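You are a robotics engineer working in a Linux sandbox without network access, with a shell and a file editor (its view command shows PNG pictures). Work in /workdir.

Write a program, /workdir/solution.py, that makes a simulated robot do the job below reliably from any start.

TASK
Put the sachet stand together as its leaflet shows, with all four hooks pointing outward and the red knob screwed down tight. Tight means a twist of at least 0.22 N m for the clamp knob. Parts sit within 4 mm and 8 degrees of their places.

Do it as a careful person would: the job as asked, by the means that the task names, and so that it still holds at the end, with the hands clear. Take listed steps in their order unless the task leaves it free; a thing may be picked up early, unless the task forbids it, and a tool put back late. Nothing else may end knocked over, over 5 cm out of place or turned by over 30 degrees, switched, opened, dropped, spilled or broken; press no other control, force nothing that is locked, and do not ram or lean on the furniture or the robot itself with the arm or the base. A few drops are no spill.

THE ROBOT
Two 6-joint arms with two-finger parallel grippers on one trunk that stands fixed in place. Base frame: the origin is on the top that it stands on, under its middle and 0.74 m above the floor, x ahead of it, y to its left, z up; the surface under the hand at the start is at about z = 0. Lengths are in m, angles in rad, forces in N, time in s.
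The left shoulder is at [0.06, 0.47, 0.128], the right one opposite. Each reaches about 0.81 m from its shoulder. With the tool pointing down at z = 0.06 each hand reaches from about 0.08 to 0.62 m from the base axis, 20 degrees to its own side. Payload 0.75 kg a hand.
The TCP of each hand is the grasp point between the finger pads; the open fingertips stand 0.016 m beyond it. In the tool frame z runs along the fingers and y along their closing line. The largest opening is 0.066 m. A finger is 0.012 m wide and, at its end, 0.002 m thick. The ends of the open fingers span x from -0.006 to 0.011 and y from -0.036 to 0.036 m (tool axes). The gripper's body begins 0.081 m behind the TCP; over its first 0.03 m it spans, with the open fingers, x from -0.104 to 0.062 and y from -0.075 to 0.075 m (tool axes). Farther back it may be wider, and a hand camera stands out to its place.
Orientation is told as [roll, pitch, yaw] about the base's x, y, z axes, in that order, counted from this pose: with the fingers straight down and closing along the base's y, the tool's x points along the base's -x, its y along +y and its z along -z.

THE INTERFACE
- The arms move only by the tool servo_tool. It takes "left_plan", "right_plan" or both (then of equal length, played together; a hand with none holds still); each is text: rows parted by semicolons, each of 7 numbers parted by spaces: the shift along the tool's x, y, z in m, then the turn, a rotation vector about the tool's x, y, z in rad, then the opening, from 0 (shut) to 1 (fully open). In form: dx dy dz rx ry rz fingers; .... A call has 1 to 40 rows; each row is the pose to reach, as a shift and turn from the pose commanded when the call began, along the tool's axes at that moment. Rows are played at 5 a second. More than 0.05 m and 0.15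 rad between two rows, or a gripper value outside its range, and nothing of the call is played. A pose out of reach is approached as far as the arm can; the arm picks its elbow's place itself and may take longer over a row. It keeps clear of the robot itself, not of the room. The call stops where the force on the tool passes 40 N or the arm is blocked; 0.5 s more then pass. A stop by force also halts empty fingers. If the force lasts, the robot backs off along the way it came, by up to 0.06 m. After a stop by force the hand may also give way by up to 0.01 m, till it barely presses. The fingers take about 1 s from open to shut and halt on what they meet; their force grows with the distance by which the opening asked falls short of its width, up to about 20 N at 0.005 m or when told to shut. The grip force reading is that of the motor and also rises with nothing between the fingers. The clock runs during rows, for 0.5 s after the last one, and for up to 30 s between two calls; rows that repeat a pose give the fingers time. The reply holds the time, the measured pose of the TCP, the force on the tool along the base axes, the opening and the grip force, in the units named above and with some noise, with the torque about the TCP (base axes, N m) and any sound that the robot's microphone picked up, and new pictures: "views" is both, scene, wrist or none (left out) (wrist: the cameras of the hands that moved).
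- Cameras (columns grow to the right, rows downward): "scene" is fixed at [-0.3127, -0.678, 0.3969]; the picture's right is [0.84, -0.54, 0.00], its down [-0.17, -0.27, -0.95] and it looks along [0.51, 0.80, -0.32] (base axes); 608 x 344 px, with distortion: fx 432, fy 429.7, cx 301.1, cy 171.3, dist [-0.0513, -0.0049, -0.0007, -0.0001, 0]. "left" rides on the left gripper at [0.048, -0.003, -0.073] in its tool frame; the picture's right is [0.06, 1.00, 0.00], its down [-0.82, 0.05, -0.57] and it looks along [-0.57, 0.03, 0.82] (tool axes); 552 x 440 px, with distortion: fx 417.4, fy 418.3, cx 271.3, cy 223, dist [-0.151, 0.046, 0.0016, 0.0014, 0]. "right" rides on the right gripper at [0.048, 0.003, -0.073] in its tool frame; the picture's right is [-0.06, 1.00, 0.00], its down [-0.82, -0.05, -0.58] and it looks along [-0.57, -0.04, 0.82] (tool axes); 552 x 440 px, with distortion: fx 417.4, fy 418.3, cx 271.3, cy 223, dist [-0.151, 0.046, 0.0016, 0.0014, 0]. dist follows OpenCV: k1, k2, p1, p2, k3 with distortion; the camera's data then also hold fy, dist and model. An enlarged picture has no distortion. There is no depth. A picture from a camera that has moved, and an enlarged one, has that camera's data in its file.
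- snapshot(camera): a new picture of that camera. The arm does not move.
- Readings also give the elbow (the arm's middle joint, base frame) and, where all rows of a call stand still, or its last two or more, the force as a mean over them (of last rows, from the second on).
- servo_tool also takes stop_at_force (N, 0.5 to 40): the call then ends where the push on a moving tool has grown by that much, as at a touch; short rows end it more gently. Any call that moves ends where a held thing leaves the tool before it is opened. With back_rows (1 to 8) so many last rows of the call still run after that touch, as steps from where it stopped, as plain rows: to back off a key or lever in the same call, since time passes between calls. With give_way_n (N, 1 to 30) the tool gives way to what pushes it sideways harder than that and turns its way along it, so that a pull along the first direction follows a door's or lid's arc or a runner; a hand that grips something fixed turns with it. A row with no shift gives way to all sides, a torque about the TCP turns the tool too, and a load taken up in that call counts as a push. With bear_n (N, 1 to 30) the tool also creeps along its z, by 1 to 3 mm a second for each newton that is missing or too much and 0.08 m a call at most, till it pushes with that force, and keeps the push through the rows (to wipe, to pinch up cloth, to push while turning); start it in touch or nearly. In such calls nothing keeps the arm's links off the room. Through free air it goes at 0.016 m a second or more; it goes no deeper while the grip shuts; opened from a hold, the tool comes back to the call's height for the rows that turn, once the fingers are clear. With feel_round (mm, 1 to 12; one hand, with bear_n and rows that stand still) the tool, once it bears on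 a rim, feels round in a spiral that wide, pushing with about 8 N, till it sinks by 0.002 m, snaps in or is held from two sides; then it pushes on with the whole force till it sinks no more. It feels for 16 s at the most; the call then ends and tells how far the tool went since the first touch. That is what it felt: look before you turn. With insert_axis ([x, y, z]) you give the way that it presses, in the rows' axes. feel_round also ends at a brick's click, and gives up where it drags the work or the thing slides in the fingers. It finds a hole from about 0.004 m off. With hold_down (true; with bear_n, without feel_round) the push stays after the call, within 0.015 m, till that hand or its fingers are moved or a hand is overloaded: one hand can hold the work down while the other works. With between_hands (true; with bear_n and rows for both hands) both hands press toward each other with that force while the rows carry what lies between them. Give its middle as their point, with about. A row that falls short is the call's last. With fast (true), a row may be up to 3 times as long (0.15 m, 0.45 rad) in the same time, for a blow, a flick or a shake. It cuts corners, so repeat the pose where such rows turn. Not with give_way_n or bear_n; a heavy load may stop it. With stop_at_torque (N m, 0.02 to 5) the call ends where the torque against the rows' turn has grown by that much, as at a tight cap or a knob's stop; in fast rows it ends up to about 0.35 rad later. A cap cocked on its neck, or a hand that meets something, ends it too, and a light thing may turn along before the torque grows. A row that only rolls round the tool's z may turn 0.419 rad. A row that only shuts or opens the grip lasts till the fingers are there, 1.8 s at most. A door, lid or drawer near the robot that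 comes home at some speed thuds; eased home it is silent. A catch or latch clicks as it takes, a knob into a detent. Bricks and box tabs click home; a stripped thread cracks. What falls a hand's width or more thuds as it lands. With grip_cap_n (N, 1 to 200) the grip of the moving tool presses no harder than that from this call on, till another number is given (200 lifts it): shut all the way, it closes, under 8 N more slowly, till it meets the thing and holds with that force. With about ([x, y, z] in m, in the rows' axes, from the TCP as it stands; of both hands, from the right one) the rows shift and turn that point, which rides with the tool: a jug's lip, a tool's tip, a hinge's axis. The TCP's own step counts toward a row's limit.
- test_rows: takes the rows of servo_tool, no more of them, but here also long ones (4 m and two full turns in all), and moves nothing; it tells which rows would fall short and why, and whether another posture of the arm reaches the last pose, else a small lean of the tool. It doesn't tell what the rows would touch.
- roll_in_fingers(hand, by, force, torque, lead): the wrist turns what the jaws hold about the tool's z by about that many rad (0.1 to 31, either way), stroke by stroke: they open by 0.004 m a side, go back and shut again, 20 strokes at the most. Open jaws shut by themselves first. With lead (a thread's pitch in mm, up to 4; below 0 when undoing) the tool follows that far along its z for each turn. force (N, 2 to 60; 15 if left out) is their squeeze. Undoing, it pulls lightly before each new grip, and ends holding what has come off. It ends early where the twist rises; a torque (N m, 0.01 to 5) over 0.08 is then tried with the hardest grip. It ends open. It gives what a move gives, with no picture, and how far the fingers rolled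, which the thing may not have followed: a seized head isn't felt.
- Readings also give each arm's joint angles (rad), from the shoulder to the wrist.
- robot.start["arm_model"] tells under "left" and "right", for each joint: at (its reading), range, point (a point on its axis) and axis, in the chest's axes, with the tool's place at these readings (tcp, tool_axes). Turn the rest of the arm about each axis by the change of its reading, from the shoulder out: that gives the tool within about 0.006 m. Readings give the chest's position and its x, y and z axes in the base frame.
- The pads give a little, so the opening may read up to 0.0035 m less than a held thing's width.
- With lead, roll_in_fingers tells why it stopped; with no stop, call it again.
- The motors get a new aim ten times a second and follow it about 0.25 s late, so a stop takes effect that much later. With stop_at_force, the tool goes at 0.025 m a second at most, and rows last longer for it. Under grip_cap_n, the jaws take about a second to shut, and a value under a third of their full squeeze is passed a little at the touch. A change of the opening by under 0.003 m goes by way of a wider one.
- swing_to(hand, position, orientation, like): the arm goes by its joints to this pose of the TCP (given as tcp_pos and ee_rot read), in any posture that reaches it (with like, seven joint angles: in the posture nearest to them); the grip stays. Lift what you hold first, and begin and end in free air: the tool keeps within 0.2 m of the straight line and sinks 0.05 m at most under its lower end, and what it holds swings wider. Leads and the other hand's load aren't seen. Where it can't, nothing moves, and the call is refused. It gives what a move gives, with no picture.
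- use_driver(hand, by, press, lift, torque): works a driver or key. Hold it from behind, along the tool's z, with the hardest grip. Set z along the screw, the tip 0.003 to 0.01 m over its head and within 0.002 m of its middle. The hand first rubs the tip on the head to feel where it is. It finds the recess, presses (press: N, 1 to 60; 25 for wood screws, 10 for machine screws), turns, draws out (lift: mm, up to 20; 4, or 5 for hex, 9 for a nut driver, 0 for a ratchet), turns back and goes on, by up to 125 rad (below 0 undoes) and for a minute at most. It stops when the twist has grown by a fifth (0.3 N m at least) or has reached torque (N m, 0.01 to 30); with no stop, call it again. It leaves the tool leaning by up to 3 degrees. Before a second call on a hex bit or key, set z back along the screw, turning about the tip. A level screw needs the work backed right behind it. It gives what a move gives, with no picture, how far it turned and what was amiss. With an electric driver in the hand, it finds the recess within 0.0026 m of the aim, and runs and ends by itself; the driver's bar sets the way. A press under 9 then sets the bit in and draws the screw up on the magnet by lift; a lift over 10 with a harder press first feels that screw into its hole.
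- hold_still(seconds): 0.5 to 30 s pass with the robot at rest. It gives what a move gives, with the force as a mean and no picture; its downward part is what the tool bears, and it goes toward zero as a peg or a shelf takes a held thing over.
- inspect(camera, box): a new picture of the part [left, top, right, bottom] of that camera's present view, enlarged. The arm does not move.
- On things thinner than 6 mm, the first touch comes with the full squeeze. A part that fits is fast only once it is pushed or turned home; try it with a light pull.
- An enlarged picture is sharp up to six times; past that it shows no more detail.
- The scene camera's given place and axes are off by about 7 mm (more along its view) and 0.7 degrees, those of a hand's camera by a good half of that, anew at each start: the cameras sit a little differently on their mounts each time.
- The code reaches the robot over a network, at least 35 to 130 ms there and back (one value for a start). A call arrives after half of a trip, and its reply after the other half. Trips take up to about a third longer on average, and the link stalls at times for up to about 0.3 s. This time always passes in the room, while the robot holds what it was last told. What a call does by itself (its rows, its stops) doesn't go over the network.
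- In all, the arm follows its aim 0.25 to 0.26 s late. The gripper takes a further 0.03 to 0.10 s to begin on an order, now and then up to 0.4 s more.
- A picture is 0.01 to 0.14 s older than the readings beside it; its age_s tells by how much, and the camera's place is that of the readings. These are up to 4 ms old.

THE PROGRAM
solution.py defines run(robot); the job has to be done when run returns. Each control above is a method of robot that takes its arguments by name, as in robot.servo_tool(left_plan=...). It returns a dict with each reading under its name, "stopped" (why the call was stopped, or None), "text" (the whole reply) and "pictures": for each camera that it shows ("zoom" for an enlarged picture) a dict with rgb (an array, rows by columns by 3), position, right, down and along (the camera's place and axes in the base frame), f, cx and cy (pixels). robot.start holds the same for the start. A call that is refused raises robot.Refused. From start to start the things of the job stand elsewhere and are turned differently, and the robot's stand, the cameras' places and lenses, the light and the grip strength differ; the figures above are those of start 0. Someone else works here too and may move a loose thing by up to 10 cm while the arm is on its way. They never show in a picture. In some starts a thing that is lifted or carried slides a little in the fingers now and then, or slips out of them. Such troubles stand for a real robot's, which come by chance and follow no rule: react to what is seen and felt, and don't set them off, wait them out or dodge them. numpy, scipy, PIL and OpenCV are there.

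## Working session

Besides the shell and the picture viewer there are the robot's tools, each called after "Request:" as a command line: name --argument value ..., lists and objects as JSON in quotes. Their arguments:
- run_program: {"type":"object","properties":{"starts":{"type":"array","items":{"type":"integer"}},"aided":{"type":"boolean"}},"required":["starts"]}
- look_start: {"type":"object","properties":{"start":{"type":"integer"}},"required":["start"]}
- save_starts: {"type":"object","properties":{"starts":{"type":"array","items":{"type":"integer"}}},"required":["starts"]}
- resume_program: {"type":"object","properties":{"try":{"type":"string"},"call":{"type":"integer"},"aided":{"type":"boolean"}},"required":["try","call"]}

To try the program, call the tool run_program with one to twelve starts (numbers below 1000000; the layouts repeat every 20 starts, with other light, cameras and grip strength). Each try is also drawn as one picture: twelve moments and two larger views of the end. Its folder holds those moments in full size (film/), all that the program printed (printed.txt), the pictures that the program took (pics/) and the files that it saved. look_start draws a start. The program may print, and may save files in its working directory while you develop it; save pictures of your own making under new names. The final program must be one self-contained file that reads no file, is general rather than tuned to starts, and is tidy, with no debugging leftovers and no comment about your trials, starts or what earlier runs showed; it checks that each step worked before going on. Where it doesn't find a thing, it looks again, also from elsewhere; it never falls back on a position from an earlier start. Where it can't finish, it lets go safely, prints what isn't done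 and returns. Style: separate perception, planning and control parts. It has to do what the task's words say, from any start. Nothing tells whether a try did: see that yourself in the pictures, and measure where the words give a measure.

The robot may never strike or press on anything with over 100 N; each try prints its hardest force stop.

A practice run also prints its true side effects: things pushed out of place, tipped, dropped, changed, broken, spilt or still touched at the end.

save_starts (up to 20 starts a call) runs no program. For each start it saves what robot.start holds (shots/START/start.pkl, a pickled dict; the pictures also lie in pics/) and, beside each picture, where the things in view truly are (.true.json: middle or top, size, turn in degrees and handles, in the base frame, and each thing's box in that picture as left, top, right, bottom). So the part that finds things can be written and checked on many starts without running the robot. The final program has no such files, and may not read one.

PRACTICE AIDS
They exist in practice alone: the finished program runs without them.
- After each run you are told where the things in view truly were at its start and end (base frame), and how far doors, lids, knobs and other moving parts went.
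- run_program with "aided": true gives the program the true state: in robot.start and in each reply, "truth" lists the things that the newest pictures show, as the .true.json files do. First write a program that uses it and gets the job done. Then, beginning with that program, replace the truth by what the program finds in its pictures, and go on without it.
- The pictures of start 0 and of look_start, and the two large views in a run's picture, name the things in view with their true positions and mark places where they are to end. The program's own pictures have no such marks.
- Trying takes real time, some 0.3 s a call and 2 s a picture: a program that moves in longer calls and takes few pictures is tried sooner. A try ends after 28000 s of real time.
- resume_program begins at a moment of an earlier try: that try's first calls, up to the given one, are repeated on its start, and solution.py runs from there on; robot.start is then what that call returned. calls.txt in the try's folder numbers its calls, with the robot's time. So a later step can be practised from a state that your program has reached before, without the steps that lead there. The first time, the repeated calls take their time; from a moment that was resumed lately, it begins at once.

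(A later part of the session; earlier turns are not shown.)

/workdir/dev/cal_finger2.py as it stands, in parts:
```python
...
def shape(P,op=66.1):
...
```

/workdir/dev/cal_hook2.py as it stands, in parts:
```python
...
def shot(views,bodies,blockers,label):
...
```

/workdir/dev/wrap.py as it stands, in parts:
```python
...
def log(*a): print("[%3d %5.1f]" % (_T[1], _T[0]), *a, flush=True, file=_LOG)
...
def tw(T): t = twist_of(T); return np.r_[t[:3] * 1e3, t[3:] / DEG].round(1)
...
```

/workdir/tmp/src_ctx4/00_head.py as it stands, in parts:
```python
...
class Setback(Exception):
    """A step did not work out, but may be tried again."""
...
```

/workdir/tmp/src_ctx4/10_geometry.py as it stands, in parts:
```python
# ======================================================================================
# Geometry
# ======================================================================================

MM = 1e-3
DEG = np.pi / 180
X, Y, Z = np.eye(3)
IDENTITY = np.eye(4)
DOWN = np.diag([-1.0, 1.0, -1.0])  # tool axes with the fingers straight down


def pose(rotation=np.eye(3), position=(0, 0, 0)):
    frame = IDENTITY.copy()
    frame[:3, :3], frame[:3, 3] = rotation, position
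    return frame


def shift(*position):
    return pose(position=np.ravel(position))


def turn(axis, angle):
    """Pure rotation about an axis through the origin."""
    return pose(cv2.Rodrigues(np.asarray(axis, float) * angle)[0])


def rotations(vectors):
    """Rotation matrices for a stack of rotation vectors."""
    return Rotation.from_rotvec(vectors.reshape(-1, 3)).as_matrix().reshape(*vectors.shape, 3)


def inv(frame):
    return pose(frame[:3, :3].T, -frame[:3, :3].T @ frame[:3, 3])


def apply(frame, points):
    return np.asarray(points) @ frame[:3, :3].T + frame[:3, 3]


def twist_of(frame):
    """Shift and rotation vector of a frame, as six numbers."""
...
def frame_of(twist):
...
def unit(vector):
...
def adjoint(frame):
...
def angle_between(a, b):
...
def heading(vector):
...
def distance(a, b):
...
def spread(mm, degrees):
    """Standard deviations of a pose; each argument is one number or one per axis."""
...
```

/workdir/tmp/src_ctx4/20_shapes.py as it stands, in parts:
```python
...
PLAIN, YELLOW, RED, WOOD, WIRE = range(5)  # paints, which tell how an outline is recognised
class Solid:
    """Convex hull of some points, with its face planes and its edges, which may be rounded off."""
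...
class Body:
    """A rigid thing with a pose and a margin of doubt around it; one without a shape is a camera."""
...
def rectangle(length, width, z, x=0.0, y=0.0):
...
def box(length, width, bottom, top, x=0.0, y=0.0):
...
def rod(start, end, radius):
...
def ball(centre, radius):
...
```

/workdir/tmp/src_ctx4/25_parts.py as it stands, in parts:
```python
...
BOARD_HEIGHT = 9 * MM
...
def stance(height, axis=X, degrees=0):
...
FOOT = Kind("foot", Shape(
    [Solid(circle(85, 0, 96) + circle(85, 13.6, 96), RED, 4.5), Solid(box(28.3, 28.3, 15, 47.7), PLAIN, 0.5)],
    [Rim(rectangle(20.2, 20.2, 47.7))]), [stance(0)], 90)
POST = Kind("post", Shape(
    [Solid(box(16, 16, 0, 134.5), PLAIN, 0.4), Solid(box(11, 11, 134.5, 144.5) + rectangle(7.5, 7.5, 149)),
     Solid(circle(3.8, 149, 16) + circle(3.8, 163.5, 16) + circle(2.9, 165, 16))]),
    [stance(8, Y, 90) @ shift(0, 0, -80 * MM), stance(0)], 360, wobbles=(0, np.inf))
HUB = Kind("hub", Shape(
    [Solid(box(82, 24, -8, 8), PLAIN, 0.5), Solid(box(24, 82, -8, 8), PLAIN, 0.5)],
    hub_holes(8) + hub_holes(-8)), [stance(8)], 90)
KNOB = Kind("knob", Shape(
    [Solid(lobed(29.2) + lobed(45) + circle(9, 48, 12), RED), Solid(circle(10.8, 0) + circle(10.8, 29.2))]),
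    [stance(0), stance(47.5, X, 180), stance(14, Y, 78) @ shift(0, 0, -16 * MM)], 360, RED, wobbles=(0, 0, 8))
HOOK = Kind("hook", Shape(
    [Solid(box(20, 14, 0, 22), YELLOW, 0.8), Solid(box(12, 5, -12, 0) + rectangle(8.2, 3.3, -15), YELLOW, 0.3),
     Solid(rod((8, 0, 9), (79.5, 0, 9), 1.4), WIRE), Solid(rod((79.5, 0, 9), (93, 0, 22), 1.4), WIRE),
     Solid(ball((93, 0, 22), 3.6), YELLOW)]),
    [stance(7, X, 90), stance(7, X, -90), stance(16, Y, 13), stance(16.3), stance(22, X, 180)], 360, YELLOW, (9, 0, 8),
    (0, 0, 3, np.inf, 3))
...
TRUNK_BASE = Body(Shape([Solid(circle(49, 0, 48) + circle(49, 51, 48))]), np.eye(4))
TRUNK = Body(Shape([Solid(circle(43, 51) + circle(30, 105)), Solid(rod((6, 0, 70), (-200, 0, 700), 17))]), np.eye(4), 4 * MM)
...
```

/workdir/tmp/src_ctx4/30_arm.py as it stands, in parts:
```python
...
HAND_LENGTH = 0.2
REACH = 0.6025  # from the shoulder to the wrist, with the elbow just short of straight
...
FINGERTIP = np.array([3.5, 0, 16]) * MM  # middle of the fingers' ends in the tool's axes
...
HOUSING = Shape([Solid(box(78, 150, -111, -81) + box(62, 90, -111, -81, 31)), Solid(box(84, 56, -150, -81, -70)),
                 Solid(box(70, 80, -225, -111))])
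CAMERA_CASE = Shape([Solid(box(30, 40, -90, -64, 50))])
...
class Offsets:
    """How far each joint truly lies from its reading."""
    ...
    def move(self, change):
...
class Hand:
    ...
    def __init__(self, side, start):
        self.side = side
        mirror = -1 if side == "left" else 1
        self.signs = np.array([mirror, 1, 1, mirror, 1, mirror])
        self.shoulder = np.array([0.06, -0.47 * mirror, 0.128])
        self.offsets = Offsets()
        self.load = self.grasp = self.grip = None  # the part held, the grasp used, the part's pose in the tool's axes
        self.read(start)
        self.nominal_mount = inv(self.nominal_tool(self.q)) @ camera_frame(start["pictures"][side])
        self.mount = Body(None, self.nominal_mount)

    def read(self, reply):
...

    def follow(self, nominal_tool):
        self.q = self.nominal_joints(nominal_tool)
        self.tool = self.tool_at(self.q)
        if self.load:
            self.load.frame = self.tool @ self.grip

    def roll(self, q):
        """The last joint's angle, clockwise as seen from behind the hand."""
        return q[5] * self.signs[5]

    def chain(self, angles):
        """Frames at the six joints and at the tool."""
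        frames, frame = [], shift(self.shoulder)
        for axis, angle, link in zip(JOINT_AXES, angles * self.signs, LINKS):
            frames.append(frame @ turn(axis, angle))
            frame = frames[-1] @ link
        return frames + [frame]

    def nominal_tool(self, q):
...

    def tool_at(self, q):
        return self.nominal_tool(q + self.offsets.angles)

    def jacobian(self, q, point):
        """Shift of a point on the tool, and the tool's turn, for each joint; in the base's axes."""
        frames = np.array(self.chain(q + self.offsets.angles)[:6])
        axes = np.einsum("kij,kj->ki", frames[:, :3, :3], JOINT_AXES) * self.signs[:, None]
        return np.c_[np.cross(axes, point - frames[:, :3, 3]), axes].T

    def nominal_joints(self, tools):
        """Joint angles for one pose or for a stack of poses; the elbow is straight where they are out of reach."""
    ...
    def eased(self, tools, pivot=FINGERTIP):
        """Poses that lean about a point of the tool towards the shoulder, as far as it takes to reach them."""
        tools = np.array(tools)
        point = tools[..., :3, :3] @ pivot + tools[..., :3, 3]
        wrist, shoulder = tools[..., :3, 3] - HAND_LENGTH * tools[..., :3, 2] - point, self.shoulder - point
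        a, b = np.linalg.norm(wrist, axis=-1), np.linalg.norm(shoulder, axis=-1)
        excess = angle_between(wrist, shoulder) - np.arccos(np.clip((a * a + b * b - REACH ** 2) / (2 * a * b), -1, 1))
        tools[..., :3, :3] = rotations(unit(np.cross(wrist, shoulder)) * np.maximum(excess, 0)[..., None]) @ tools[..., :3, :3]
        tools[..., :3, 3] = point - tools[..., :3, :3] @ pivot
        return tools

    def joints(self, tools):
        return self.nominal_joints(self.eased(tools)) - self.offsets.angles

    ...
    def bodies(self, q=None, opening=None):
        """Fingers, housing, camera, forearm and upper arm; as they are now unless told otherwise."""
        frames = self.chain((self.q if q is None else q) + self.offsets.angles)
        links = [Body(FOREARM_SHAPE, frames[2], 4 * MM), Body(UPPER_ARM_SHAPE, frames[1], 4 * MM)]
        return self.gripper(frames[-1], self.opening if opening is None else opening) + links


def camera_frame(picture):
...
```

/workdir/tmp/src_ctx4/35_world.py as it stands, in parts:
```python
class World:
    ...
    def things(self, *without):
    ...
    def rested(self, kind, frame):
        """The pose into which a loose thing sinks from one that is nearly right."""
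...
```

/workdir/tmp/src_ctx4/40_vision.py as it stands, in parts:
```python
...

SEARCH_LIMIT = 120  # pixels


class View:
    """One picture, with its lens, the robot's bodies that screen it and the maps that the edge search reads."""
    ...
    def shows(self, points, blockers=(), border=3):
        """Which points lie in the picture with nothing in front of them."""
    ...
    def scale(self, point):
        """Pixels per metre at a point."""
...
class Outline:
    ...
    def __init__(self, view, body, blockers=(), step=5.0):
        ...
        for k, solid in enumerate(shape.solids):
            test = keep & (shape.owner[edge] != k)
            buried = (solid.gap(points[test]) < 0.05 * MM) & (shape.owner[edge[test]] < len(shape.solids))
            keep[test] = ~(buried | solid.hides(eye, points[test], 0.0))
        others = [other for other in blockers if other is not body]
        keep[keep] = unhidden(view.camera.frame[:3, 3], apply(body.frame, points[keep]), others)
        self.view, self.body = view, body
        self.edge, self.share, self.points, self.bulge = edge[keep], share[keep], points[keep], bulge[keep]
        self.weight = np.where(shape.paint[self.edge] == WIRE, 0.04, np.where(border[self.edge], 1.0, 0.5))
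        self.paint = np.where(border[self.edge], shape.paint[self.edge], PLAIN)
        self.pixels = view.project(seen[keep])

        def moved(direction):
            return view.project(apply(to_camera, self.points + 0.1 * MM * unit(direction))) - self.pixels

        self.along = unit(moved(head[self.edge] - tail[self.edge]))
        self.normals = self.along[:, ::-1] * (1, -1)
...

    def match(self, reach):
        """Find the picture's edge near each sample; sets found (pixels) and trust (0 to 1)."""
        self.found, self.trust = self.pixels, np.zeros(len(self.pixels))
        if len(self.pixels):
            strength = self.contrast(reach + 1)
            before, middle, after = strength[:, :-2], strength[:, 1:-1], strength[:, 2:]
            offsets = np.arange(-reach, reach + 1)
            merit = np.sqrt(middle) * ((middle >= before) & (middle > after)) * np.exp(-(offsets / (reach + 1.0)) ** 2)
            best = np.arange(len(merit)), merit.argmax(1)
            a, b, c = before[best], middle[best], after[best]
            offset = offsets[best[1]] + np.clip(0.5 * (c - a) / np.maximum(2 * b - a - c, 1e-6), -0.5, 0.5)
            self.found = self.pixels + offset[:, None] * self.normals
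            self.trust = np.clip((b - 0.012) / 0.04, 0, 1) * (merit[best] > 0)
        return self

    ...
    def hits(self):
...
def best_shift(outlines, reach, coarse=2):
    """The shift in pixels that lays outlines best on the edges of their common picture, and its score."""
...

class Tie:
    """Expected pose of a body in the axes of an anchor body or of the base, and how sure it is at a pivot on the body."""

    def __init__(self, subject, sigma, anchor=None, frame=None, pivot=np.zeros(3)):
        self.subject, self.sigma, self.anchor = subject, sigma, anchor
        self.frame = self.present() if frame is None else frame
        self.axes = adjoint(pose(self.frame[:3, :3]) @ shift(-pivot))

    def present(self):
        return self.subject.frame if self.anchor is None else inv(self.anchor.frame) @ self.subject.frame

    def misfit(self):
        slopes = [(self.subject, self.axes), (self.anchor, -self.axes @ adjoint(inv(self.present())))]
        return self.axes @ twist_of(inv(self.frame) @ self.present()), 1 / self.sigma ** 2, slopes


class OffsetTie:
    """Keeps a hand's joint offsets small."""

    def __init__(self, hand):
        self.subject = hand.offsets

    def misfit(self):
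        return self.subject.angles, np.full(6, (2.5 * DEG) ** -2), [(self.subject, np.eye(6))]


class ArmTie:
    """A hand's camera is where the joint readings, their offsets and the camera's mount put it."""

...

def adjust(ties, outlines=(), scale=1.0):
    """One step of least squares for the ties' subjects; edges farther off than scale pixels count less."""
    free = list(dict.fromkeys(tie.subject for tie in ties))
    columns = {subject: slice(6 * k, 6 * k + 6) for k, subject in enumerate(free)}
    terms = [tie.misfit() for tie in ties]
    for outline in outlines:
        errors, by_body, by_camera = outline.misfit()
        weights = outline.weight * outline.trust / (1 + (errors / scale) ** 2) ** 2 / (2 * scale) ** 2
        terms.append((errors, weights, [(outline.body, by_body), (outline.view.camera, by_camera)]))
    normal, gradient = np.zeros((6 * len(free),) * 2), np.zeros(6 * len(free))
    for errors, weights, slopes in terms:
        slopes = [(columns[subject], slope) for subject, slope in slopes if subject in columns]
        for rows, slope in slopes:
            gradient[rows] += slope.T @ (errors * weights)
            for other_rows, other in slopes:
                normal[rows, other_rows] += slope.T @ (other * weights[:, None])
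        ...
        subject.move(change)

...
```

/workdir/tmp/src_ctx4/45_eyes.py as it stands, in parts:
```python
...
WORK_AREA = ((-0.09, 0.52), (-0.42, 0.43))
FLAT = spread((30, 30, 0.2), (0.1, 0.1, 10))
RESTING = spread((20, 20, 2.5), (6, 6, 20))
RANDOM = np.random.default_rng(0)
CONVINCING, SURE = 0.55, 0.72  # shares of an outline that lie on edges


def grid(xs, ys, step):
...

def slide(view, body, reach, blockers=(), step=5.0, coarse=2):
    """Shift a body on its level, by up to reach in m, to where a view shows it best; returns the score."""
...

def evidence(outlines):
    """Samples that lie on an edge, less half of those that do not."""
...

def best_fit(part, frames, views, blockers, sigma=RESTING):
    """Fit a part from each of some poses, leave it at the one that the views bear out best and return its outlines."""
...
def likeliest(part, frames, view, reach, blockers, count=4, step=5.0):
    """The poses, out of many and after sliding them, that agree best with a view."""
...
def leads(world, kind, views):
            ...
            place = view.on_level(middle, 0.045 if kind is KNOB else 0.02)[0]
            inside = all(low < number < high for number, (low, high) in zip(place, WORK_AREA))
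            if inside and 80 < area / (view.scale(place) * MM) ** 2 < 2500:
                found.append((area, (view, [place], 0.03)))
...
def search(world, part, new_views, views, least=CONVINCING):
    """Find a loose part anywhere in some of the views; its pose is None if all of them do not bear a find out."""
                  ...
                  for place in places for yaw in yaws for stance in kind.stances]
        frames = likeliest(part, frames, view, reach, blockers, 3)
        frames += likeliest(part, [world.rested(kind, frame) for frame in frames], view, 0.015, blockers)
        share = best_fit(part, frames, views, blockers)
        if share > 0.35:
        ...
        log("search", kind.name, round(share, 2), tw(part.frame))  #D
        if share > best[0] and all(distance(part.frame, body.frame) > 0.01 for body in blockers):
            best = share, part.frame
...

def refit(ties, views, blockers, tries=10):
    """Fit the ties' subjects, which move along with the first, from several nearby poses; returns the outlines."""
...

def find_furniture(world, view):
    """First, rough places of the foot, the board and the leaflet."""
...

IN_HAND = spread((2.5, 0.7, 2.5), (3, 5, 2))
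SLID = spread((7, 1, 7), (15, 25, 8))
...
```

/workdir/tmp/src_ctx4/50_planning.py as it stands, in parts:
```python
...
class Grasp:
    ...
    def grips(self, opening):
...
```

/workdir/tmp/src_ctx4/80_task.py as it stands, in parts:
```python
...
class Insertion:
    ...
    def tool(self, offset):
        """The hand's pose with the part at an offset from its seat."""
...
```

```bash
cd /workdir && grep -n "" runs/016_start2/log.txt | sed -n '/\[32[0-9] /,/\[35[0-9] /p' | head -60 | cut -c1-170; ls runs/016_start2 | grep -E "^s3[2-4]" | tr '\n' ' '; python3 dev/stack.py 016_start2 334*together 341*together x0.9
```

```text
253:[324 491.1]    settled left [ -0.1  -0.1  -0.7 -19.2  -5.7   1.8]
254:[328 492.2] stand 0.96 [ 0.2  0.2  1.1 -0.  -0.   0.4]
255:[328 492.2] load knob 0.66 [-0.1  0.1 -0.1 -0.1  0.4 -0.2]
256:[328 492.2]    side view 0.85 [ 1.5 -0.1  1.4  0.  -0.1 -0.2]
257:[328 492.2]    side view 0.9 [-0.8 -0.1 -0.4  0.  -0.1 -0.3]
258:[328 492.2] together {'foot': 0.97, 'post': 0.9, 'hub': 0.91, 'knob': 0.75}
259:[328 492.2] miss [-0.4 -0.3  9.4] [ 0.9 -0.9 -0.1]
260:[334 499.5] stand 0.76 [ 0.3 -0.3  1.5 -0.   0.1  1.6]
261:[334 499.5] load knob 0.7 [ 0.2 -0.1 -0.1 -0.1 -0.1  0.3]
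262:[334 499.5]    side view 0.58 [ 1.  -0.7  1.2  0.1 -0.1 -0.3]
263:[334 499.5]    side view 0.57 [-0.1  0.2 -0.6 -0.  -0.1  0. ]
264:[334 499.5] together {'foot': 0.82, 'post': 0.66, 'hub': 0.68, 'knob': 0.79}
265:[334 499.5] miss [-0.7 -0.7 -0.1] [-0.2 -0.8 -0.8]
266:[339 511.6] stand 0.3 [ 1.8  0.3 -2.   0.2  0.3  2. ]
267:[341 511.6]    side view 0.22 [-2.3 -3.2  1.   0.4 -0.3 -0. ]
268:[341 511.6]    side view 0.41 [ 0.6  2.1  0.2 -0.4  0.1  0.2]
269:[341 511.6] together {'foot': 0.11, 'post': 0.32, 'hub': 0.46}
270:[341 511.6] sits knob 0.26 [-0.1  1.  -1.3  0.9  0.5 -5.6]
271:[341 511.6] SETBACK the knob is not seen in its seat
272:[341 511.6] CHECKPOINT step
273:[345 522.1] stand 0.23 [ 27.  -39.6   5.9   0.4   0.3  -2.1]
274:[347 522.1]    side view 0.14 [ 0.2 -2.6 -0.3  0.3  0.   0. ]
275:[347 522.1]    side view 0.2 [-0.5 -0.7 -0.2  0.1 -0.1 -0. ]
276:[347 522.1] together {'foot': 0.0, 'post': 0.3, 'hub': 0.19}
277:[347 522.1] sits knob 0.25 [  0.1  -0.2  -0.2   0.4   0.  -11.3]
278:[349 525.8] stand 0.01 [  7.9  -7.9  -4.4   1.6   1.5 -12.7]
279:[351 525.8]    side view 0.04 [-0. -0. -0.  0. -0.  0.]
s328_75_load.jpg s328_76_together.jpg s334_77_load.jpg s334_78_together.jpg s341_79_together.jpg s341_80_sits.jpg s347_81_together.jpg s347_82_sits.jpg ['s334_78_together.jpg', 's341_79_together.jpg']
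```

View /workdir/tmp/a.png

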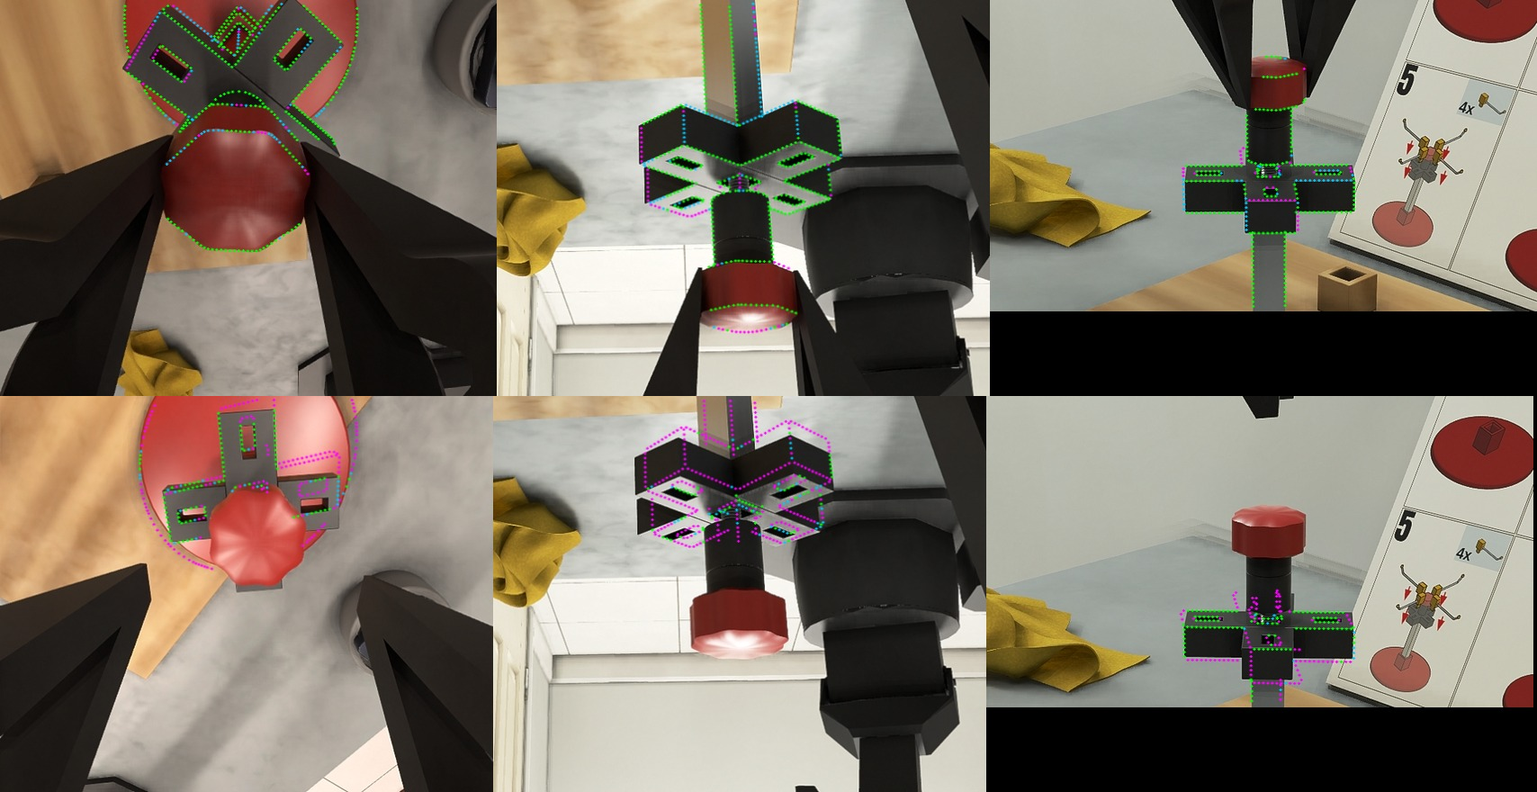

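```bash
cd /workdir && cp -r src tmp/src_ctx5 && python3 - <<'E'
import re
def sub(f,a,b,n=1):
    s=open(f).read(); assert s.count(a)>=1,(f,a); open(f,'w').write(s.replace(a,b) if n==0 else s.replace(a,b,n))
# ---- parts
sub('src/25_parts.py','''    [Solid(box(20, 14, 0, 22), YELLOW, 0.8), Solid(box(12, 5, -12, 0) + rectangle(8.2, 3.3, -15), YELLOW, 0.3),
     Solid(rod((8, 0, 9), (79.5, 0, 9), 1.4), WIRE), Solid(rod((79.5, 0, 9), (93, 0, 22), 1.4), WIRE),
     Solid(ball((93, 0, 22), 3.6), YELLOW)]),
    [stance(7, X, 90), stance(7, X, -90), stance(16, Y, 13), stance(16.3), stance(22, X, 180)], 360, YELLOW, (9, 0, 8),''',
'''    [Solid(box(20, 14, 0, 22), YELLOW, 1.8), Solid(box(11.6, 5, -12.4, 0) + rectangle(7.6, 3, -15.2), YELLOW, 0.3),
     Solid(rod((8, 0, 8), (79, 0, 8), 2), WIRE), Solid(rod((79, 0, 8), (92, 0, 22.5), 2), WIRE),
     Solid(ball((92, 0, 22.5), 3.8), YELLOW)]),
    [stance(7, X, 90), stance(7, X, -90), stance(15.7, Y, 15.6), stance(16.3), stance(22, X, 180)], 360, YELLOW, (9, 0, 8),''')
sub('src/10_geometry.py','DOWN = np.diag','RANDOM = np.random.default_rng(0)\nDOWN = np.diag')
# ---- arm
f='src/30_arm.py'
sub(f,'''        self.offsets = Offsets()
''','''        self.offsets = Offsets()
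        self.fix = IDENTITY  # further correction, in the base frame, that holds near the present posture
''')
sub(f,'''    def follow(self, nominal_tool):
        self.q = self.nominal_joints(nominal_tool)
        self.tool = self.tool_at(self.q)
''','''    def follow(self, nominal_tool):
        self.q = self.nominal_joints(nominal_tool)
        self.correct(self.fix)

    def correct(self, fix):
        self.fix = fix
        self.tool = self.tool_at(self.q)
''')
sub(f,'''    def chain(self, angles):
        """Frames at the six joints and at the tool."""
        frames, frame = [], shift(self.shoulder)''','''    def chain(self, angles, fix=IDENTITY):
        """Frames at the six joints and at the tool."""
        frames, frame = [], fix @ shift(self.shoulder)''')
sub(f,'''    def tool_at(self, q):
        return self.nominal_tool(q + self.offsets.angles)
''','''    def true_chain(self, q):
        return self.chain(q + self.offsets.angles, self.fix)

    def tool_at(self, q):
        return self.true_chain(q)[-1]
''')
sub(f,'np.array(self.chain(q + self.offsets.angles)[:6])','np.array(self.true_chain(q)[:6])')
sub(f,'''        wrist, shoulder = tools[..., :3, 3] - HAND_LENGTH * tools[..., :3, 2] - point, self.shoulder - point
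        a, b = np.linalg.norm(wrist, axis=-1), np.linalg.norm(shoulder, axis=-1)
        excess = angle_between(wrist, shoulder) - np.arccos(np.clip((a * a + b * b - REACH ** 2) / (2 * a * b), -1, 1))
        tools[..., :3, :3] = rotations(unit(np.cross(wrist, shoulder)) * np.maximum(excess, 0)[..., None]) @ tools[..., :3, :3]
''','''        wrist = tools[..., :3, 3] - HAND_LENGTH * tools[..., :3, 2] - point
        shoulder = apply(self.fix, self.shoulder) - point
        a, b = np.linalg.norm(wrist, axis=-1), np.linalg.norm(shoulder, axis=-1)
        widest = np.arccos(np.clip((a * a + b * b - REACH ** 2) / (2 * a * b + 1e-12), -1, 1))
        excess = np.maximum(angle_between(wrist, shoulder) - widest, 0)
        tools[..., :3, :3] = rotations(unit(np.cross(wrist, shoulder)) * excess[..., None]) @ tools[..., :3, :3]
''')
sub(f,'self.nominal_joints(self.eased(tools)) - self.offsets.angles','self.nominal_joints(inv(self.fix) @ self.eased(tools)) - self.offsets.angles')
sub(f,'self.chain((self.q if q is None else q) + self.offsets.angles)','self.true_chain(self.q if q is None else q)')
# ---- vision
f='src/40_vision.py'
s=open(f).read()
a=s.index('class Tie:'); b=s.index('class OffsetTie')
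s=s[:a]+'''class Tie:
    """Expected pose of a body in the axes of an anchor body or of the base, and how sure that is.

    The deviations count in the anchor's axes at the body's origin, or else in a pivot frame on the body.
    """

    def __init__(self, subject, sigma, anchor=None, frame=None, pivot=None):
        self.subject, self.sigma, self.anchor = subject, sigma, anchor
        self.frame = self.present() if frame is None else frame
        self.pivot = pose(self.frame[:3, :3].T) if pivot is None else pivot
        self.axes = adjoint(inv(self.pivot))

    def origin(self):
        return IDENTITY if self.anchor is None else self.anchor.frame

    def present(self):
        return inv(self.origin()) @ self.subject.frame

    def scatter(self):
        """Put the body at a random pose that the tie allows."""
        self.subject.frame = self.origin() @ self.frame @ self.pivot @ frame_of(RANDOM.normal(0, self.sigma)) @ inv(self.pivot)

    def misfit(self):
        slopes = [(self.subject, self.axes), (self.anchor, -self.axes @ adjoint(inv(self.present())))]
        return twist_of(inv(self.frame @ self.pivot) @ self.present() @ self.pivot), 1 / self.sigma ** 2, slopes


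'''+s[b:]
a=s.index('def adjust(')
s=s[:a]+'''def adjust(ties, outlines, noise, tolerance):
    """One step of least squares for the ties' subjects; edges farther off than tolerance pixels count less."""
    free = list(dict.fromkeys(tie.subject for tie in ties))
    columns = {subject: slice(6 * k, 6 * k + 6) for k, subject in enumerate(free)}
    terms = [tie.misfit() for tie in ties]
    for outline in outlines:
        errors, by_body, by_camera = outline.misfit()
        weights = outline.weight * outline.trust / (1 + (errors / tolerance) ** 2) ** 2 / noise ** 2
        terms.append((errors, weights, [(outline.body, by_body), (outline.view.camera, by_camera)]))
    normal, gradient = np.zeros((6 * len(free),) * 2), np.zeros(6 * len(free))
    for errors, weights, slopes in terms:
        slopes = [(columns[subject], slope) for subject, slope in slopes if subject in columns]
        for rows, slope in slopes:
            gradient[rows] += slope.T @ (errors * weights)
            for other_rows, other in slopes:
                normal[rows, other_rows] += slope.T @ (other * weights[:, None])
    for subject, change in zip(free, np.linalg.solve(normal, -gradient).reshape(-1, 6)):
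        subject.move(change)


def fit(sights, ties, blockers=(), reaches=(8, 5, 3, 2), step=5.0, matched=()):
    """Move the ties' subjects until each (view, body) in sights lies on its picture's edges; returns the outlines."""
    for reach in reaches:
        outlines = [view.outline(body, blockers, step).match(reach) for view, body in sights]
        for share in (0.5, 0.35, 0.25):
            adjust(ties, [*outlines, *matched], 2 * share * reach, share * reach)
    return outlines


def support(outlines, doubt=3):
    """Share of the outlines' samples that lie on an edge of their picture; a few samples prove little."""
    return sum(outline.hits() for outline in outlines) / (sum(outline.weight.sum() for outline in outlines) + doubt)


def evidence(outlines):
    """Samples that lie on an edge, less half of those that do not."""
    return sum(1.5 * outline.hits() - 0.5 * outline.weight.sum() for outline in outlines)


class Study:
    """A fit that grows step by step: what has been matched stays in it."""

    def __init__(self, blockers, ties=()):
        self.blockers, self.ties, self.outlines = blockers, list(ties), []

    def snap(self, views, bodies, ties):
        """Slide the bodies' outlines as a whole onto each picture, and move the ties' subjects to suit."""
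        outlines = []
        for view in views:
            group = [view.outline(body, self.blockers) for body in bodies]
            largest = max(group, key=lambda outline: len(outline.points)).body
            pixels, _ = best_shift(group, 12 * MM * view.scale(largest.centre))
            outlines += [outline.match(4, pixels) for outline in group]
        for tolerance in (np.inf, 12, 5):
            adjust(ties, outlines + self.outlines, 3, tolerance)

    def add(self, views, bodies, unsure, tries):
        """Fit bodies in views from starts scattered as the unsure ties allow; all is undone if no view bears it out."""
        ties = list(dict.fromkeys(self.ties + unsure))
        start, results = {tie.subject: tie.subject.frame for tie in ties}, []
        for k in range(tries):
            put_back(start)
            for tie in unsure if k > 1 else ():
                tie.scatter()
            if k:
                self.snap(views if k % 2 else [views[k // 2 % len(views)]], bodies, ties)
            outlines = fit(list(itertools.product(views, bodies)), ties, self.blockers, (8, 5, 3, 2), matched=self.outlines)
            results.append((evidence(outlines), outlines, {subject: subject.frame for subject in start}, support(outlines)))
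            if k and max(results, key=lambda result: result[0])[3] > SURE:
                break
        _, outlines, frames, _ = max(results, key=lambda result: result[0])
        put_back(frames)
        shares = {view: support([outline for outline in outlines if outline.view is view], 8) for view in views}
        log("   study", bodies[-1].kind.name, len(results), [round(float(share), 2) for share in shares.values()])  #D
        if max(shares.values()) < CONVINCING:
            put_back(start)
            return False
        self.ties = ties
        self.outlines += [outline for outline in outlines if shares[outline.view] > 0.35]
        return True

    def polish(self):
        sights = [(outline.view, outline.body) for outline in self.outlines]
        self.outlines = fit(sights, self.ties, self.blockers, (4, 3, 2, 2), 4)


def put_back(frames):
    for body, frame in frames.items():
        body.frame = frame
'''
s=s.replace('''    def match(self, reach):
        """Find the picture's edge near each sample; sets found (pixels) and trust (0 to 1)."""
''','''    def match(self, reach, displacement=0.0):
        """Find the picture's edge near each sample, displaced as told; sets found (pixels) and trust (0 to 1)."""
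        self.pixels = self.pixels + displacement
''')
s=s.replace('SEARCH_LIMIT = 120  # pixels\n','SEARCH_LIMIT = 120  # pixels\nCONVINCING, SURE = 0.55, 0.72  # shares of an outline that lie on edges\nWIRE_WEIGHT = 0.04\n')
s=s.replace('== WIRE, 0.04,','== WIRE, WIRE_WEIGHT,')
open(f,'w').write(s)

# ---- eyes
f='src/45_eyes.py'
s=open(f).read()
s=s.replace('''RANDOM = np.random.default_rng(0)
CONVINCING, SURE = 0.55, 0.72  # shares of an outline that lie on edges
''','')
a=s.index('def evidence('); b=s.index('def best_fit'); s=s[:a]+s[b:]
a=s.index('def refit('); b=s.index('def find_furniture'); s=s[:a]+s[b:]
s=s.replace('''def slide(view''','''def in_work_area(point):
    return all(low < number < high for number, (low, high) in zip(point, WORK_AREA))


def slide(view''',1)
s=s.replace('''            inside = all(low < number < high for number, (low, high) in zip(place, WORK_AREA))
            if inside and 80''','''            if in_work_area(place) and 80''')
s=s.replace('''        frames = likeliest(part, frames, view, reach, blockers, 3)
        frames += likeliest(part, [world.rested(kind, frame) for frame in frames], view, 0.015, blockers)
''','''        frames = likeliest(part, frames, view, reach, blockers, 12)
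        frames[3:] = likeliest(part, [world.rested(kind, frame) for frame in frames], view, 0.015, blockers)
''')
s=s.replace('''        if share > best[0] and all(distance(part.frame, body.frame) > 0.01 for body in blockers):''',
'''        if share > best[0] and in_work_area(part.centre) and all(distance(part.frame, body.frame) > 0.01 for body in blockers):''')
a=s.index('IN_HAND = spread')
s=s[:a]+'''
# ======================================================================================
# Perception: keeping track
# ======================================================================================

RESTING_CAMERA, WORKING_CAMERA = spread(1.5, 0.2), spread(3, 0.7)
IN_HAND, SLID = spread((2.5, 0.7, 2.5), (3, 5, 2)), spread((7, 1, 7), (15, 25, 8))
ON_TABLE, IN_OTHER_HAND = spread((4, 4, 1.5), (3, 3, 6)), spread(4, 2.5)
PLAY = {FOOT: spread((1.5, 1.5, 0.3), (0.1, 0.1, 2)), POST: spread((0.3, 0.3, 0.6), (1, 1, 2)), HUB: spread(0.4, (1, 1, 3)),
        KNOB: spread((0.5, 0.5, 0.6), (1, 1, 15)), HOOK: spread(0.4, (2, 2, 3))}


class Eyes:
    """Takes pictures and brings the world up to date with them."""

    def __init__(self, robot, world):
        self.robot, self.world = robot, world
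        self.lenses = robot.start["pictures"]
        self.scene_camera = Body(None, camera_frame(self.lenses["scene"]))

    def steady(self):
        reply = self.robot.hold_still(seconds=0.5)
        for hand in self.world.hands:
            hand.read(reply)

    def view(self, hand=None, around=None, radius=0.075):
        """A new view from a hand, else from the scene camera; enlarged around a point, or None if that is out of sight."""
        name = hand.side if hand else "scene"
        camera = Body(None, hand.tool @ hand.mount.frame if hand else self.scene_camera.frame)
        screens = [body for other in self.world.hands if other is not hand for body in other.bodies()]
        riders = [body for body in hand.bodies() if body.shape not in (HOUSING, CAMERA_CASE)] if hand else []
        if around is None:
            return View(self.robot.snapshot(camera=name)["pictures"][name], camera, screens, riders)
        wide = View(self.lenses[name], camera, screens, riders)
        if not wide.shows(around + 0.4 * radius * np.r_[np.eye(3), -np.eye(3)], [TRUNK_BASE, TRUNK], 8).any():
            return None
        half = min(radius * wide.scale(around) / wide.size[1], 0.49) * wide.size
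        middle = np.clip(wide.pixels(around)[0], half, wide.size - half)
        window = np.r_[middle - half, middle + half].astype(int).tolist()
        picture = self.robot.inspect(camera=name, box=window)["pictures"]["zoom"]
        nominal = hand.nominal_tool(hand.q) @ hand.nominal_mount if hand else camera_frame(self.lenses[name])
        camera.frame = camera.frame @ pose(nominal[:3, :3].T @ camera_frame(picture)[:3, :3])
        return View(picture, camera, screens, riders)

    def wide_views(self):
        self.steady()
        return [self.view(hand) for hand in (None, *self.world.hands)]

    def close_views(self, point, radius, hands):
        return [view for view in (self.view(hand, point, radius) for hand in hands) if view]

    def studied(self, hand, point, radius, enlarge):
        """Views of a point from the side and, last, from a hand; with ties that let their cameras be a little off."""
        self.steady()
        sides = self.close_views(point, radius, (None, self.world.other(hand)))
        own = enlarge and self.view(hand, point, radius) or self.view(hand)
        return {**{view: Tie(view.camera, RESTING_CAMERA) for view in sides}, own: Tie(own.camera, WORKING_CAMERA)}

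    def lay_on_stand(self, cameras):
        """A study in which the cameras are measured against the stand, whose parts have some play."""
        foot, *others = stand = self.world.stand()
        upright = shift(*foot.frame[:2, 3], BOARD_HEIGHT) @ turn(Z, heading(foot.frame[:, 0]))
        play = [Tie(foot, PLAY[FOOT], frame=upright), *(Tie(part, PLAY[part.kind], part.parent, part.seat) for part in others)]
        study = Study(self.world.things(), [*cameras.values(), *play])
        for view, tie in cameras.items():
            study.add([view], stand, [tie] if study.outlines else [tie, *play], 8)
        if not study.outlines:
            shot(list(cameras), stand, self.world.things(), "lost")  #D
            self.find_stand()
            raise Setback("the stand is not where it was")
        return study

    def find_stand(self):
        stand, foot, before = self.world.stand(), self.world.foot, self.world.foot.frame
        views, blockers = self.wide_views(), self.world.things(*stand)
        frames = [shift(step) @ before for step in grid((-0.1, 0.11), (-0.1, 0.11), 0.05)]
        frames = [frame @ turn(Z, yaw * DEG) for frame in likeliest(foot, frames, views[0], 0.04, blockers, 2, 7)
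                  for yaw in range(-30, 31, 10)]
        if best_fit(foot, frames, views, blockers, FLAT) < CONVINCING:
            foot.frame = before
        log("stand moved", tw(inv(before) @ foot.frame))  #D
        for part in stand[1:]:
            part.frame = foot.frame @ inv(before) @ part.frame

    def conclude(self, study, hand, cameras, label=""):
        """Finish a study and correct the hand's pose by what it shows of the hand's camera."""
        study.polish()
        tie = list(cameras.values())[-1]
        hand.correct(tie.subject.frame @ inv(tie.frame) @ hand.fix)
        shot(list(cameras), list({outline.body for outline in study.outlines}), study.blockers, label)  #D
        log("   fix", hand.side, tw(inv(hand.tool_at(hand.q)) @ hand.fix @ hand.tool), [tw(inv(tie.frame) @ tie.subject.frame) for tie in cameras.values()][:-1])  #D

    def follow_part(self, part, hand, sigma):
        """Correct the pose of a part that a hand is about to take, and that should be about where it was."""
        self.steady()
        before, view = part.frame, self.view(hand)
        study = Study(self.world.things())
        seen = study.add([view], [part], [Tie(part, sigma)], 12)
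        log("follow", part.kind.name, tw(inv(before) @ part.frame))  #D
        shot([view], [part], self.world.things(), "follow")  #D
        if not seen:
            search(self.world, part, [view], [view], SURE)
        if not seen or distance(before, part.frame) > 0.015:
            raise Setback(f"the {part.kind.name} is not where it was")

    def follow_load(self, hand, tip=None):
        """Measure how a hand holds its load, which may have slid; with its tip near the stand, also against that."""
        part = hand.load
        cameras = self.studied(hand, part.centre if tip is None else apply(part.frame, tip), 0.075, False)
        if not hand.grasp.grips(hand.opening):
            raise Setback(f"the {part.kind.name} has left the hand")
        study = Study(self.world.things(), cameras.values()) if tip is None else self.lay_on_stand(cameras)
        camera, held = list(cameras)[-1].camera, inv(hand.mount.frame) @ hand.grip
        pads = inv(hand.grip) @ shift(FINGERTIP - 4 * MM * Z)
        part.frame = camera.frame @ held
        if not any(study.add(list(cameras), [part], [Tie(part, sigma, camera, held, pads)], tries)
                   for sigma, tries in ((IN_HAND, 12), (SLID, 40))):
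            shot(list(cameras), [part], study.blockers, "unseen")  #D
            raise Setback(f"the {part.kind.name} is not seen in the hand")
        study.polish()
        log("load", part.kind.name, tw(inv(pads) @ inv(held) @ inv(camera.frame) @ part.frame @ pads))  #D
        hand.grip = hand.mount.frame @ inv(camera.frame) @ part.frame
        self.conclude(study, hand, cameras, "load")

    def follow_seated(self, hand, part, parent, leeway):
        """How far a part that may be up to leeway high or low is from its seat; None if it is not seen there."""
        part.frame = parent.frame @ part.seat
        cameras = self.studied(hand, part.centre, max(0.075, 1.4 * part.shape.radius), True)
        study = self.lay_on_stand(cameras)
        part.frame = parent.frame @ part.seat
        tie = Tie(part, PLAY[part.kind] + spread((0.5, 0.5, leeway / 2 / MM), 1), parent, part.seat)
        if not study.add(list(cameras), [part], [tie], 16):
            shot(list(cameras), [part], study.blockers, "unseen")  #D
            part.frame = None
            return None
        self.conclude(study, hand, cameras, "seat")
        log("seat", part.kind.name, tw(inv(parent.frame @ part.seat) @ part.frame))  #D
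        return twist_of(inv(parent.frame @ part.seat) @ part.frame)
'''
open(f,'w').write(s)
E
grep -n "sits\|knob gap" runs/016_start[1-4]/log.txt | cut -c1-110 | head -50; ls runs/016_start1/ck* runs/016_start2/ck* runs/016_start3/ck* runs/016_start4/ck* | sed 's/runs.016_start//' | tr '\n' ' '
```

```text
runs/016_start1/log.txt:68:[ 82 169.0] sits post 0.83 [-0.7  0.4  0.5 -0.1  0.6  0.5]
runs/016_start1/log.txt:101:[121 221.9] sits hub 0.75 [ 0.5  0.4  0.5 -0.2  0.1  0.3]
runs/016_start1/log.txt:134:[167 294.4] sits knob 0.69 [  0.3  -0.1  -1.1   0.2   0.2 -13. ]
runs/016_start1/log.txt:140:[174 306.8] knob gap 0.78 [  0.3  -0.1   6.5   0.3   0.  -18.2]
runs/016_start1/log.txt:147:[187 327.4] knob gap 0.72 [ 0.4 -0.   5.4  0.3 -0.1 27.7]
runs/016_start1/log.txt:154:[200 347.6] knob gap 0.73 [  0.2   0.2   4.3   0.1  -0.4 117.7]
runs/016_start1/log.txt:161:[213 368.0] knob gap 0.74 [   0.3    0.1    3.2    0.1    0.7 -151.5]
runs/016_start1/log.txt:168:[226 387.7] knob gap 0.76 [   0.2    0.2    2.1    0.4    0.4 -105.5]
runs/016_start1/log.txt:175:[239 407.8] knob gap 0.79 [  0.1   0.4   1.4   0.2   0.1 -58.2]
runs/016_start1/log.txt:185:[258 430.5] knob gap 0.76 [ 0.1  0.3 -0.   0.2 -0.1  6.9]
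runs/016_start1/log.txt:240:[380 720.5] sits hook 0.58 [ 0.4  0.2  0.   1.  -0.1  1.6]
runs/016_start1/log.txt:258:[409 785.6] sits hook 0.24 [-0.2 -0.5  2.9  0.1 -0.1 -0.8]
runs/016_start1/log.txt:263:[413 791.1] sits hook 0.19 [-0.2 -0.1  3.   1.4 -0.2 -0.8]
runs/016_start1/log.txt:282:[446 854.6] sits hook 0.2 [ 0.   1.2  8.4 -1.1 -0.9 -0.3]
runs/016_start1/log.txt:287:[450 860.2] sits hook 0.21 [ 0.   1.2  8.6 -1.  -0.8 -0.2]
runs/016_start2/log.txt:61:[ 86 173.5] sits post 0.75 [-0.4  0.   0.1  0.1 -0.  -0.7]
runs/016_start2/log.txt:94:[128 230.2] sits hub 0.75 [-0.2  0.4  2.4 -0.3  0.4 -0.2]
runs/016_start2/log.txt:128:[170 288.4] sits hub 0.78 [-1.2  0.3  2.8  0.  -0.1  0.4]
runs/016_start2/log.txt:162:[208 337.5] sits hub 0.84 [-0.9 -0.5  2.8  0.1 -0.2 -0.2]
runs/016_start2/log.txt:196:[248 385.6] sits hub 0.81 [-0.6 -0.4  2.9  0.  -0.1 -0.3]
runs/016_start2/log.txt:230:[287 434.5] sits hub 0.68 [-0.6 -0.4  1.3 -0.1 -0.   0.1]
runs/016_start2/log.txt:270:[341 511.6] sits knob 0.26 [-0.1  1.  -1.3  0.9  0.5 -5.6]
runs/016_start2/log.txt:277:[347 522.1] sits knob 0.25 [  0.1  -0.2  -0.2   0.4   0.  -11.3]
runs/016_start2/log.txt:282:[351 525.8] sits knob 0.0 [0. 0. 0. 0. 0. 0.]
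runs/016_start3/log.txt:61:[ 85 184.4] sits post 0.83 [ 0.2  0.6  1.   0.  -0.1 -0.7]
runs/016_start3/log.txt:100:[132 246.4] sits hub 0.8 [-0.2  0.4  0.5 -0.  -0.1 -0.2]
runs/016_start3/log.txt:147:[196 339.6] sits knob 0.59 [-0.2  0.4 -1.   0.   0.1 -5.8]
runs/016_start3/log.txt:153:[203 352.3] knob gap 0.82 [-0.1  0.2  6.5  0.   0.1 23.3]
runs/016_start3/log.txt:160:[215 371.9] knob gap 0.74 [-0.1  0.1  5.4  0.   0.2 72.4]
runs/016_start3/log.txt:167:[228 391.6] knob gap 0.78 [ -0.2   0.2   4.4   0.3  -0.1 161.4]
runs/016_start3/log.txt:174:[241 411.3] knob gap 0.77 [  -0.1    0.     3.3   -0.2   -0.2 -150.5]
runs/016_start3/log.txt:181:[254 431.3] knob gap 0.79 [ -0.1   0.1   2.2  -0.    0.1 -61.6]
runs/016_start3/log.txt:188:[266 450.4] knob gap 0.78 [ -0.1   0.1   1.1  -0.1   0.2 -14.5]
runs/016_start3/log.txt:198:[293 479.4] knob gap 0.81 [-0.1  0.1  0.4 -0.3  0.1 92.9]
runs/016_start3/log.txt:216:[321 542.1] sits hook 0.16 [-0.5 -0.4  0.9  0.2  0.5 -0.3]
runs/016_start3/log.txt:221:[325 547.5] sits hook 0.17 [-0.3 -0.5  1.   0.3  0.4 -0.6]
runs/016_start3/log.txt:260:[373 635.1] sits hook 0.72 [-1.  -0.6  0.8 -0.4  0.3 -0.5]
runs/016_start3/log.txt:278:[403 691.8] sits hook 0.22 [-0.7 -0.1  7.7 -0.3  1.3  0.9]
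runs/016_start3/log.txt:283:[407 698.0] sits hook 0.3 [-0.2  0.1  6.9 -0.2  0.5  0.2]
runs/016_start3/log.txt:335:[456 808.8] sits hook 0.0 [0. 0. 0. 0. 0. 0.]
runs/016_start3/log.txt:353:    if self.eyes.sits(hand, part, parent, JOINTS[part.kind].entry):
runs/016_start3/log.txt:355:  File "solution.py", line 1127, in sits
runs/016_start4/log.txt:58:[ 86 183.8] sits post 0.75 [ 0.2  0.7  2.2  0.2  0.1 -0.3]
runs/016_start4/log.txt:92:[131 245.7] sits post 0.8 [-0.8 -0.2  1.1 -0.1  0.3 -0.2]
runs/016_start4/log.txt:131:[159 292.1] sits hub 0.17 [-0.4  0.1 15.4  0.1  0.2  0.1]
runs/016_start4/log.txt:136:[163 297.0] sits hub 0.19 [-0.3 -0.  11.9 -1.   0.9 -0.5]
runs/016_start4/log.txt:177:[217 368.6] sits hub 0.68 [-0.4 -0.5  2.9 -0.2  0.1  0.5]
runs/016_start4/log.txt:211:[258 424.1] sits hub 0.89 [-0.  -1.   2.6  0.2 -0.  -0.7]
runs/016_start4/log.txt:245:[297 472.1] sits hub 0.91 [ 0.2 -0.4  2.9 -0.  -0.1 -0.4]
runs/016_start4/log.txt:279:[336 519.5] sits hub 0.79 [ 0.5 -0.9  2.7  0.4  0.1 -0.8]
1/ck041.pkl 1/ck059.pkl 1/ck082.pkl 1/ck095.pkl 1/ck121.pkl 1/ck139.pkl 1/ck167.pkl 1/ck258.pkl 1/ck300.pkl 1/ck340.pkl 1/ck353.pkl 1/ck380.pkl 1/ck397.pkl 1/ck417.pkl 1/ck435.pkl 1/ck454.pkl 1/ck470.pkl 1/ck494.pkl 1/ck527.pkl 1/ck539.pkl 2/ck041.pkl 2/ck060.pkl 2/ck086.pkl 2/ck102.pkl 2/ck128.pkl 2/ck148.pkl 2/ck170.pkl 2/ck186.pkl 2/ck208.pkl 2/ck222.pkl 2/ck248.pkl 2/ck263.pkl 2/ck287.pkl 2/ck305.pkl 2/ck341.pkl 2/ck391.pkl 3/ck041.pkl 3/ck058.pkl 3/ck085.pkl 3/ck101.pkl 3/ck132.pkl 3/ck150.pkl 3/ck196.pkl 3/ck293.pkl 3/ck309.pkl 3/ck329.pkl 3/ck345.pkl 3/ck373.pkl 3/ck392.pkl 3/ck411.pkl 3/ck427.pkl 3/ck435.pkl 3/ck445.pkl 4/ck041.pkl 4/ck059.pkl 4/ck086.pkl 4/ck106.pkl 4/ck131.pkl 4/ck150.pkl 4/ck152.pkl 4/ck167.pkl 4/ck182.pkl 4/ck217.pkl 4/ck234.pkl 4/ck258.pkl 4/ck273.pkl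 4/ck297.pkl 4/ck310.pkl 4/ck336.pkl 4/ck352.pkl 4/ck383.pkl 4/ck387.pkl 4/ck389.pkl 4/ck391.pkl 4/ck393.pkl 4/ck395.pkl 4/ck397.pkl 4/ck399.pkl 4/ck401.pkl 4/ck403.pkl 4/ck405.pkl 4/ck407.pkl 4/ck409.pkl 4/ck411.pkl 4/ck413.pkl 4/ck415.pkl 4/ck417.pkl 4/ck419.pkl 4/ck421.pkl 4/ck423.pkl 4/ck425.pkl 4/ck427.pkl 4/ck429.pkl 4/ck431.pkl 4/ck433.pkl 4/ck435.pkl 4/ck437.pkl 4/ck439.pkl 4/ck441.pkl 4/ck443.pkl 4/ck445.pkl 4/ck447.pkl 4/ck449.pkl 4/ck451.pkl 4/ck453.pkl 4/ck455.pkl 4/ck457.pkl 4/ck459.pkl 4/ck461.pkl 4/ck463.pkl 4/ck465.pkl 4/ck467.pkl 4/ck469.pkl 4/ck471.pkl 4/ck473.pkl 4/ck475.pkl 4/ck477.pkl 4/ck479.pkl 4/ck481.pkl 4/ck483.pkl 4/ck485.pkl 4/ck487.pkl 4/ck489.pkl 
```

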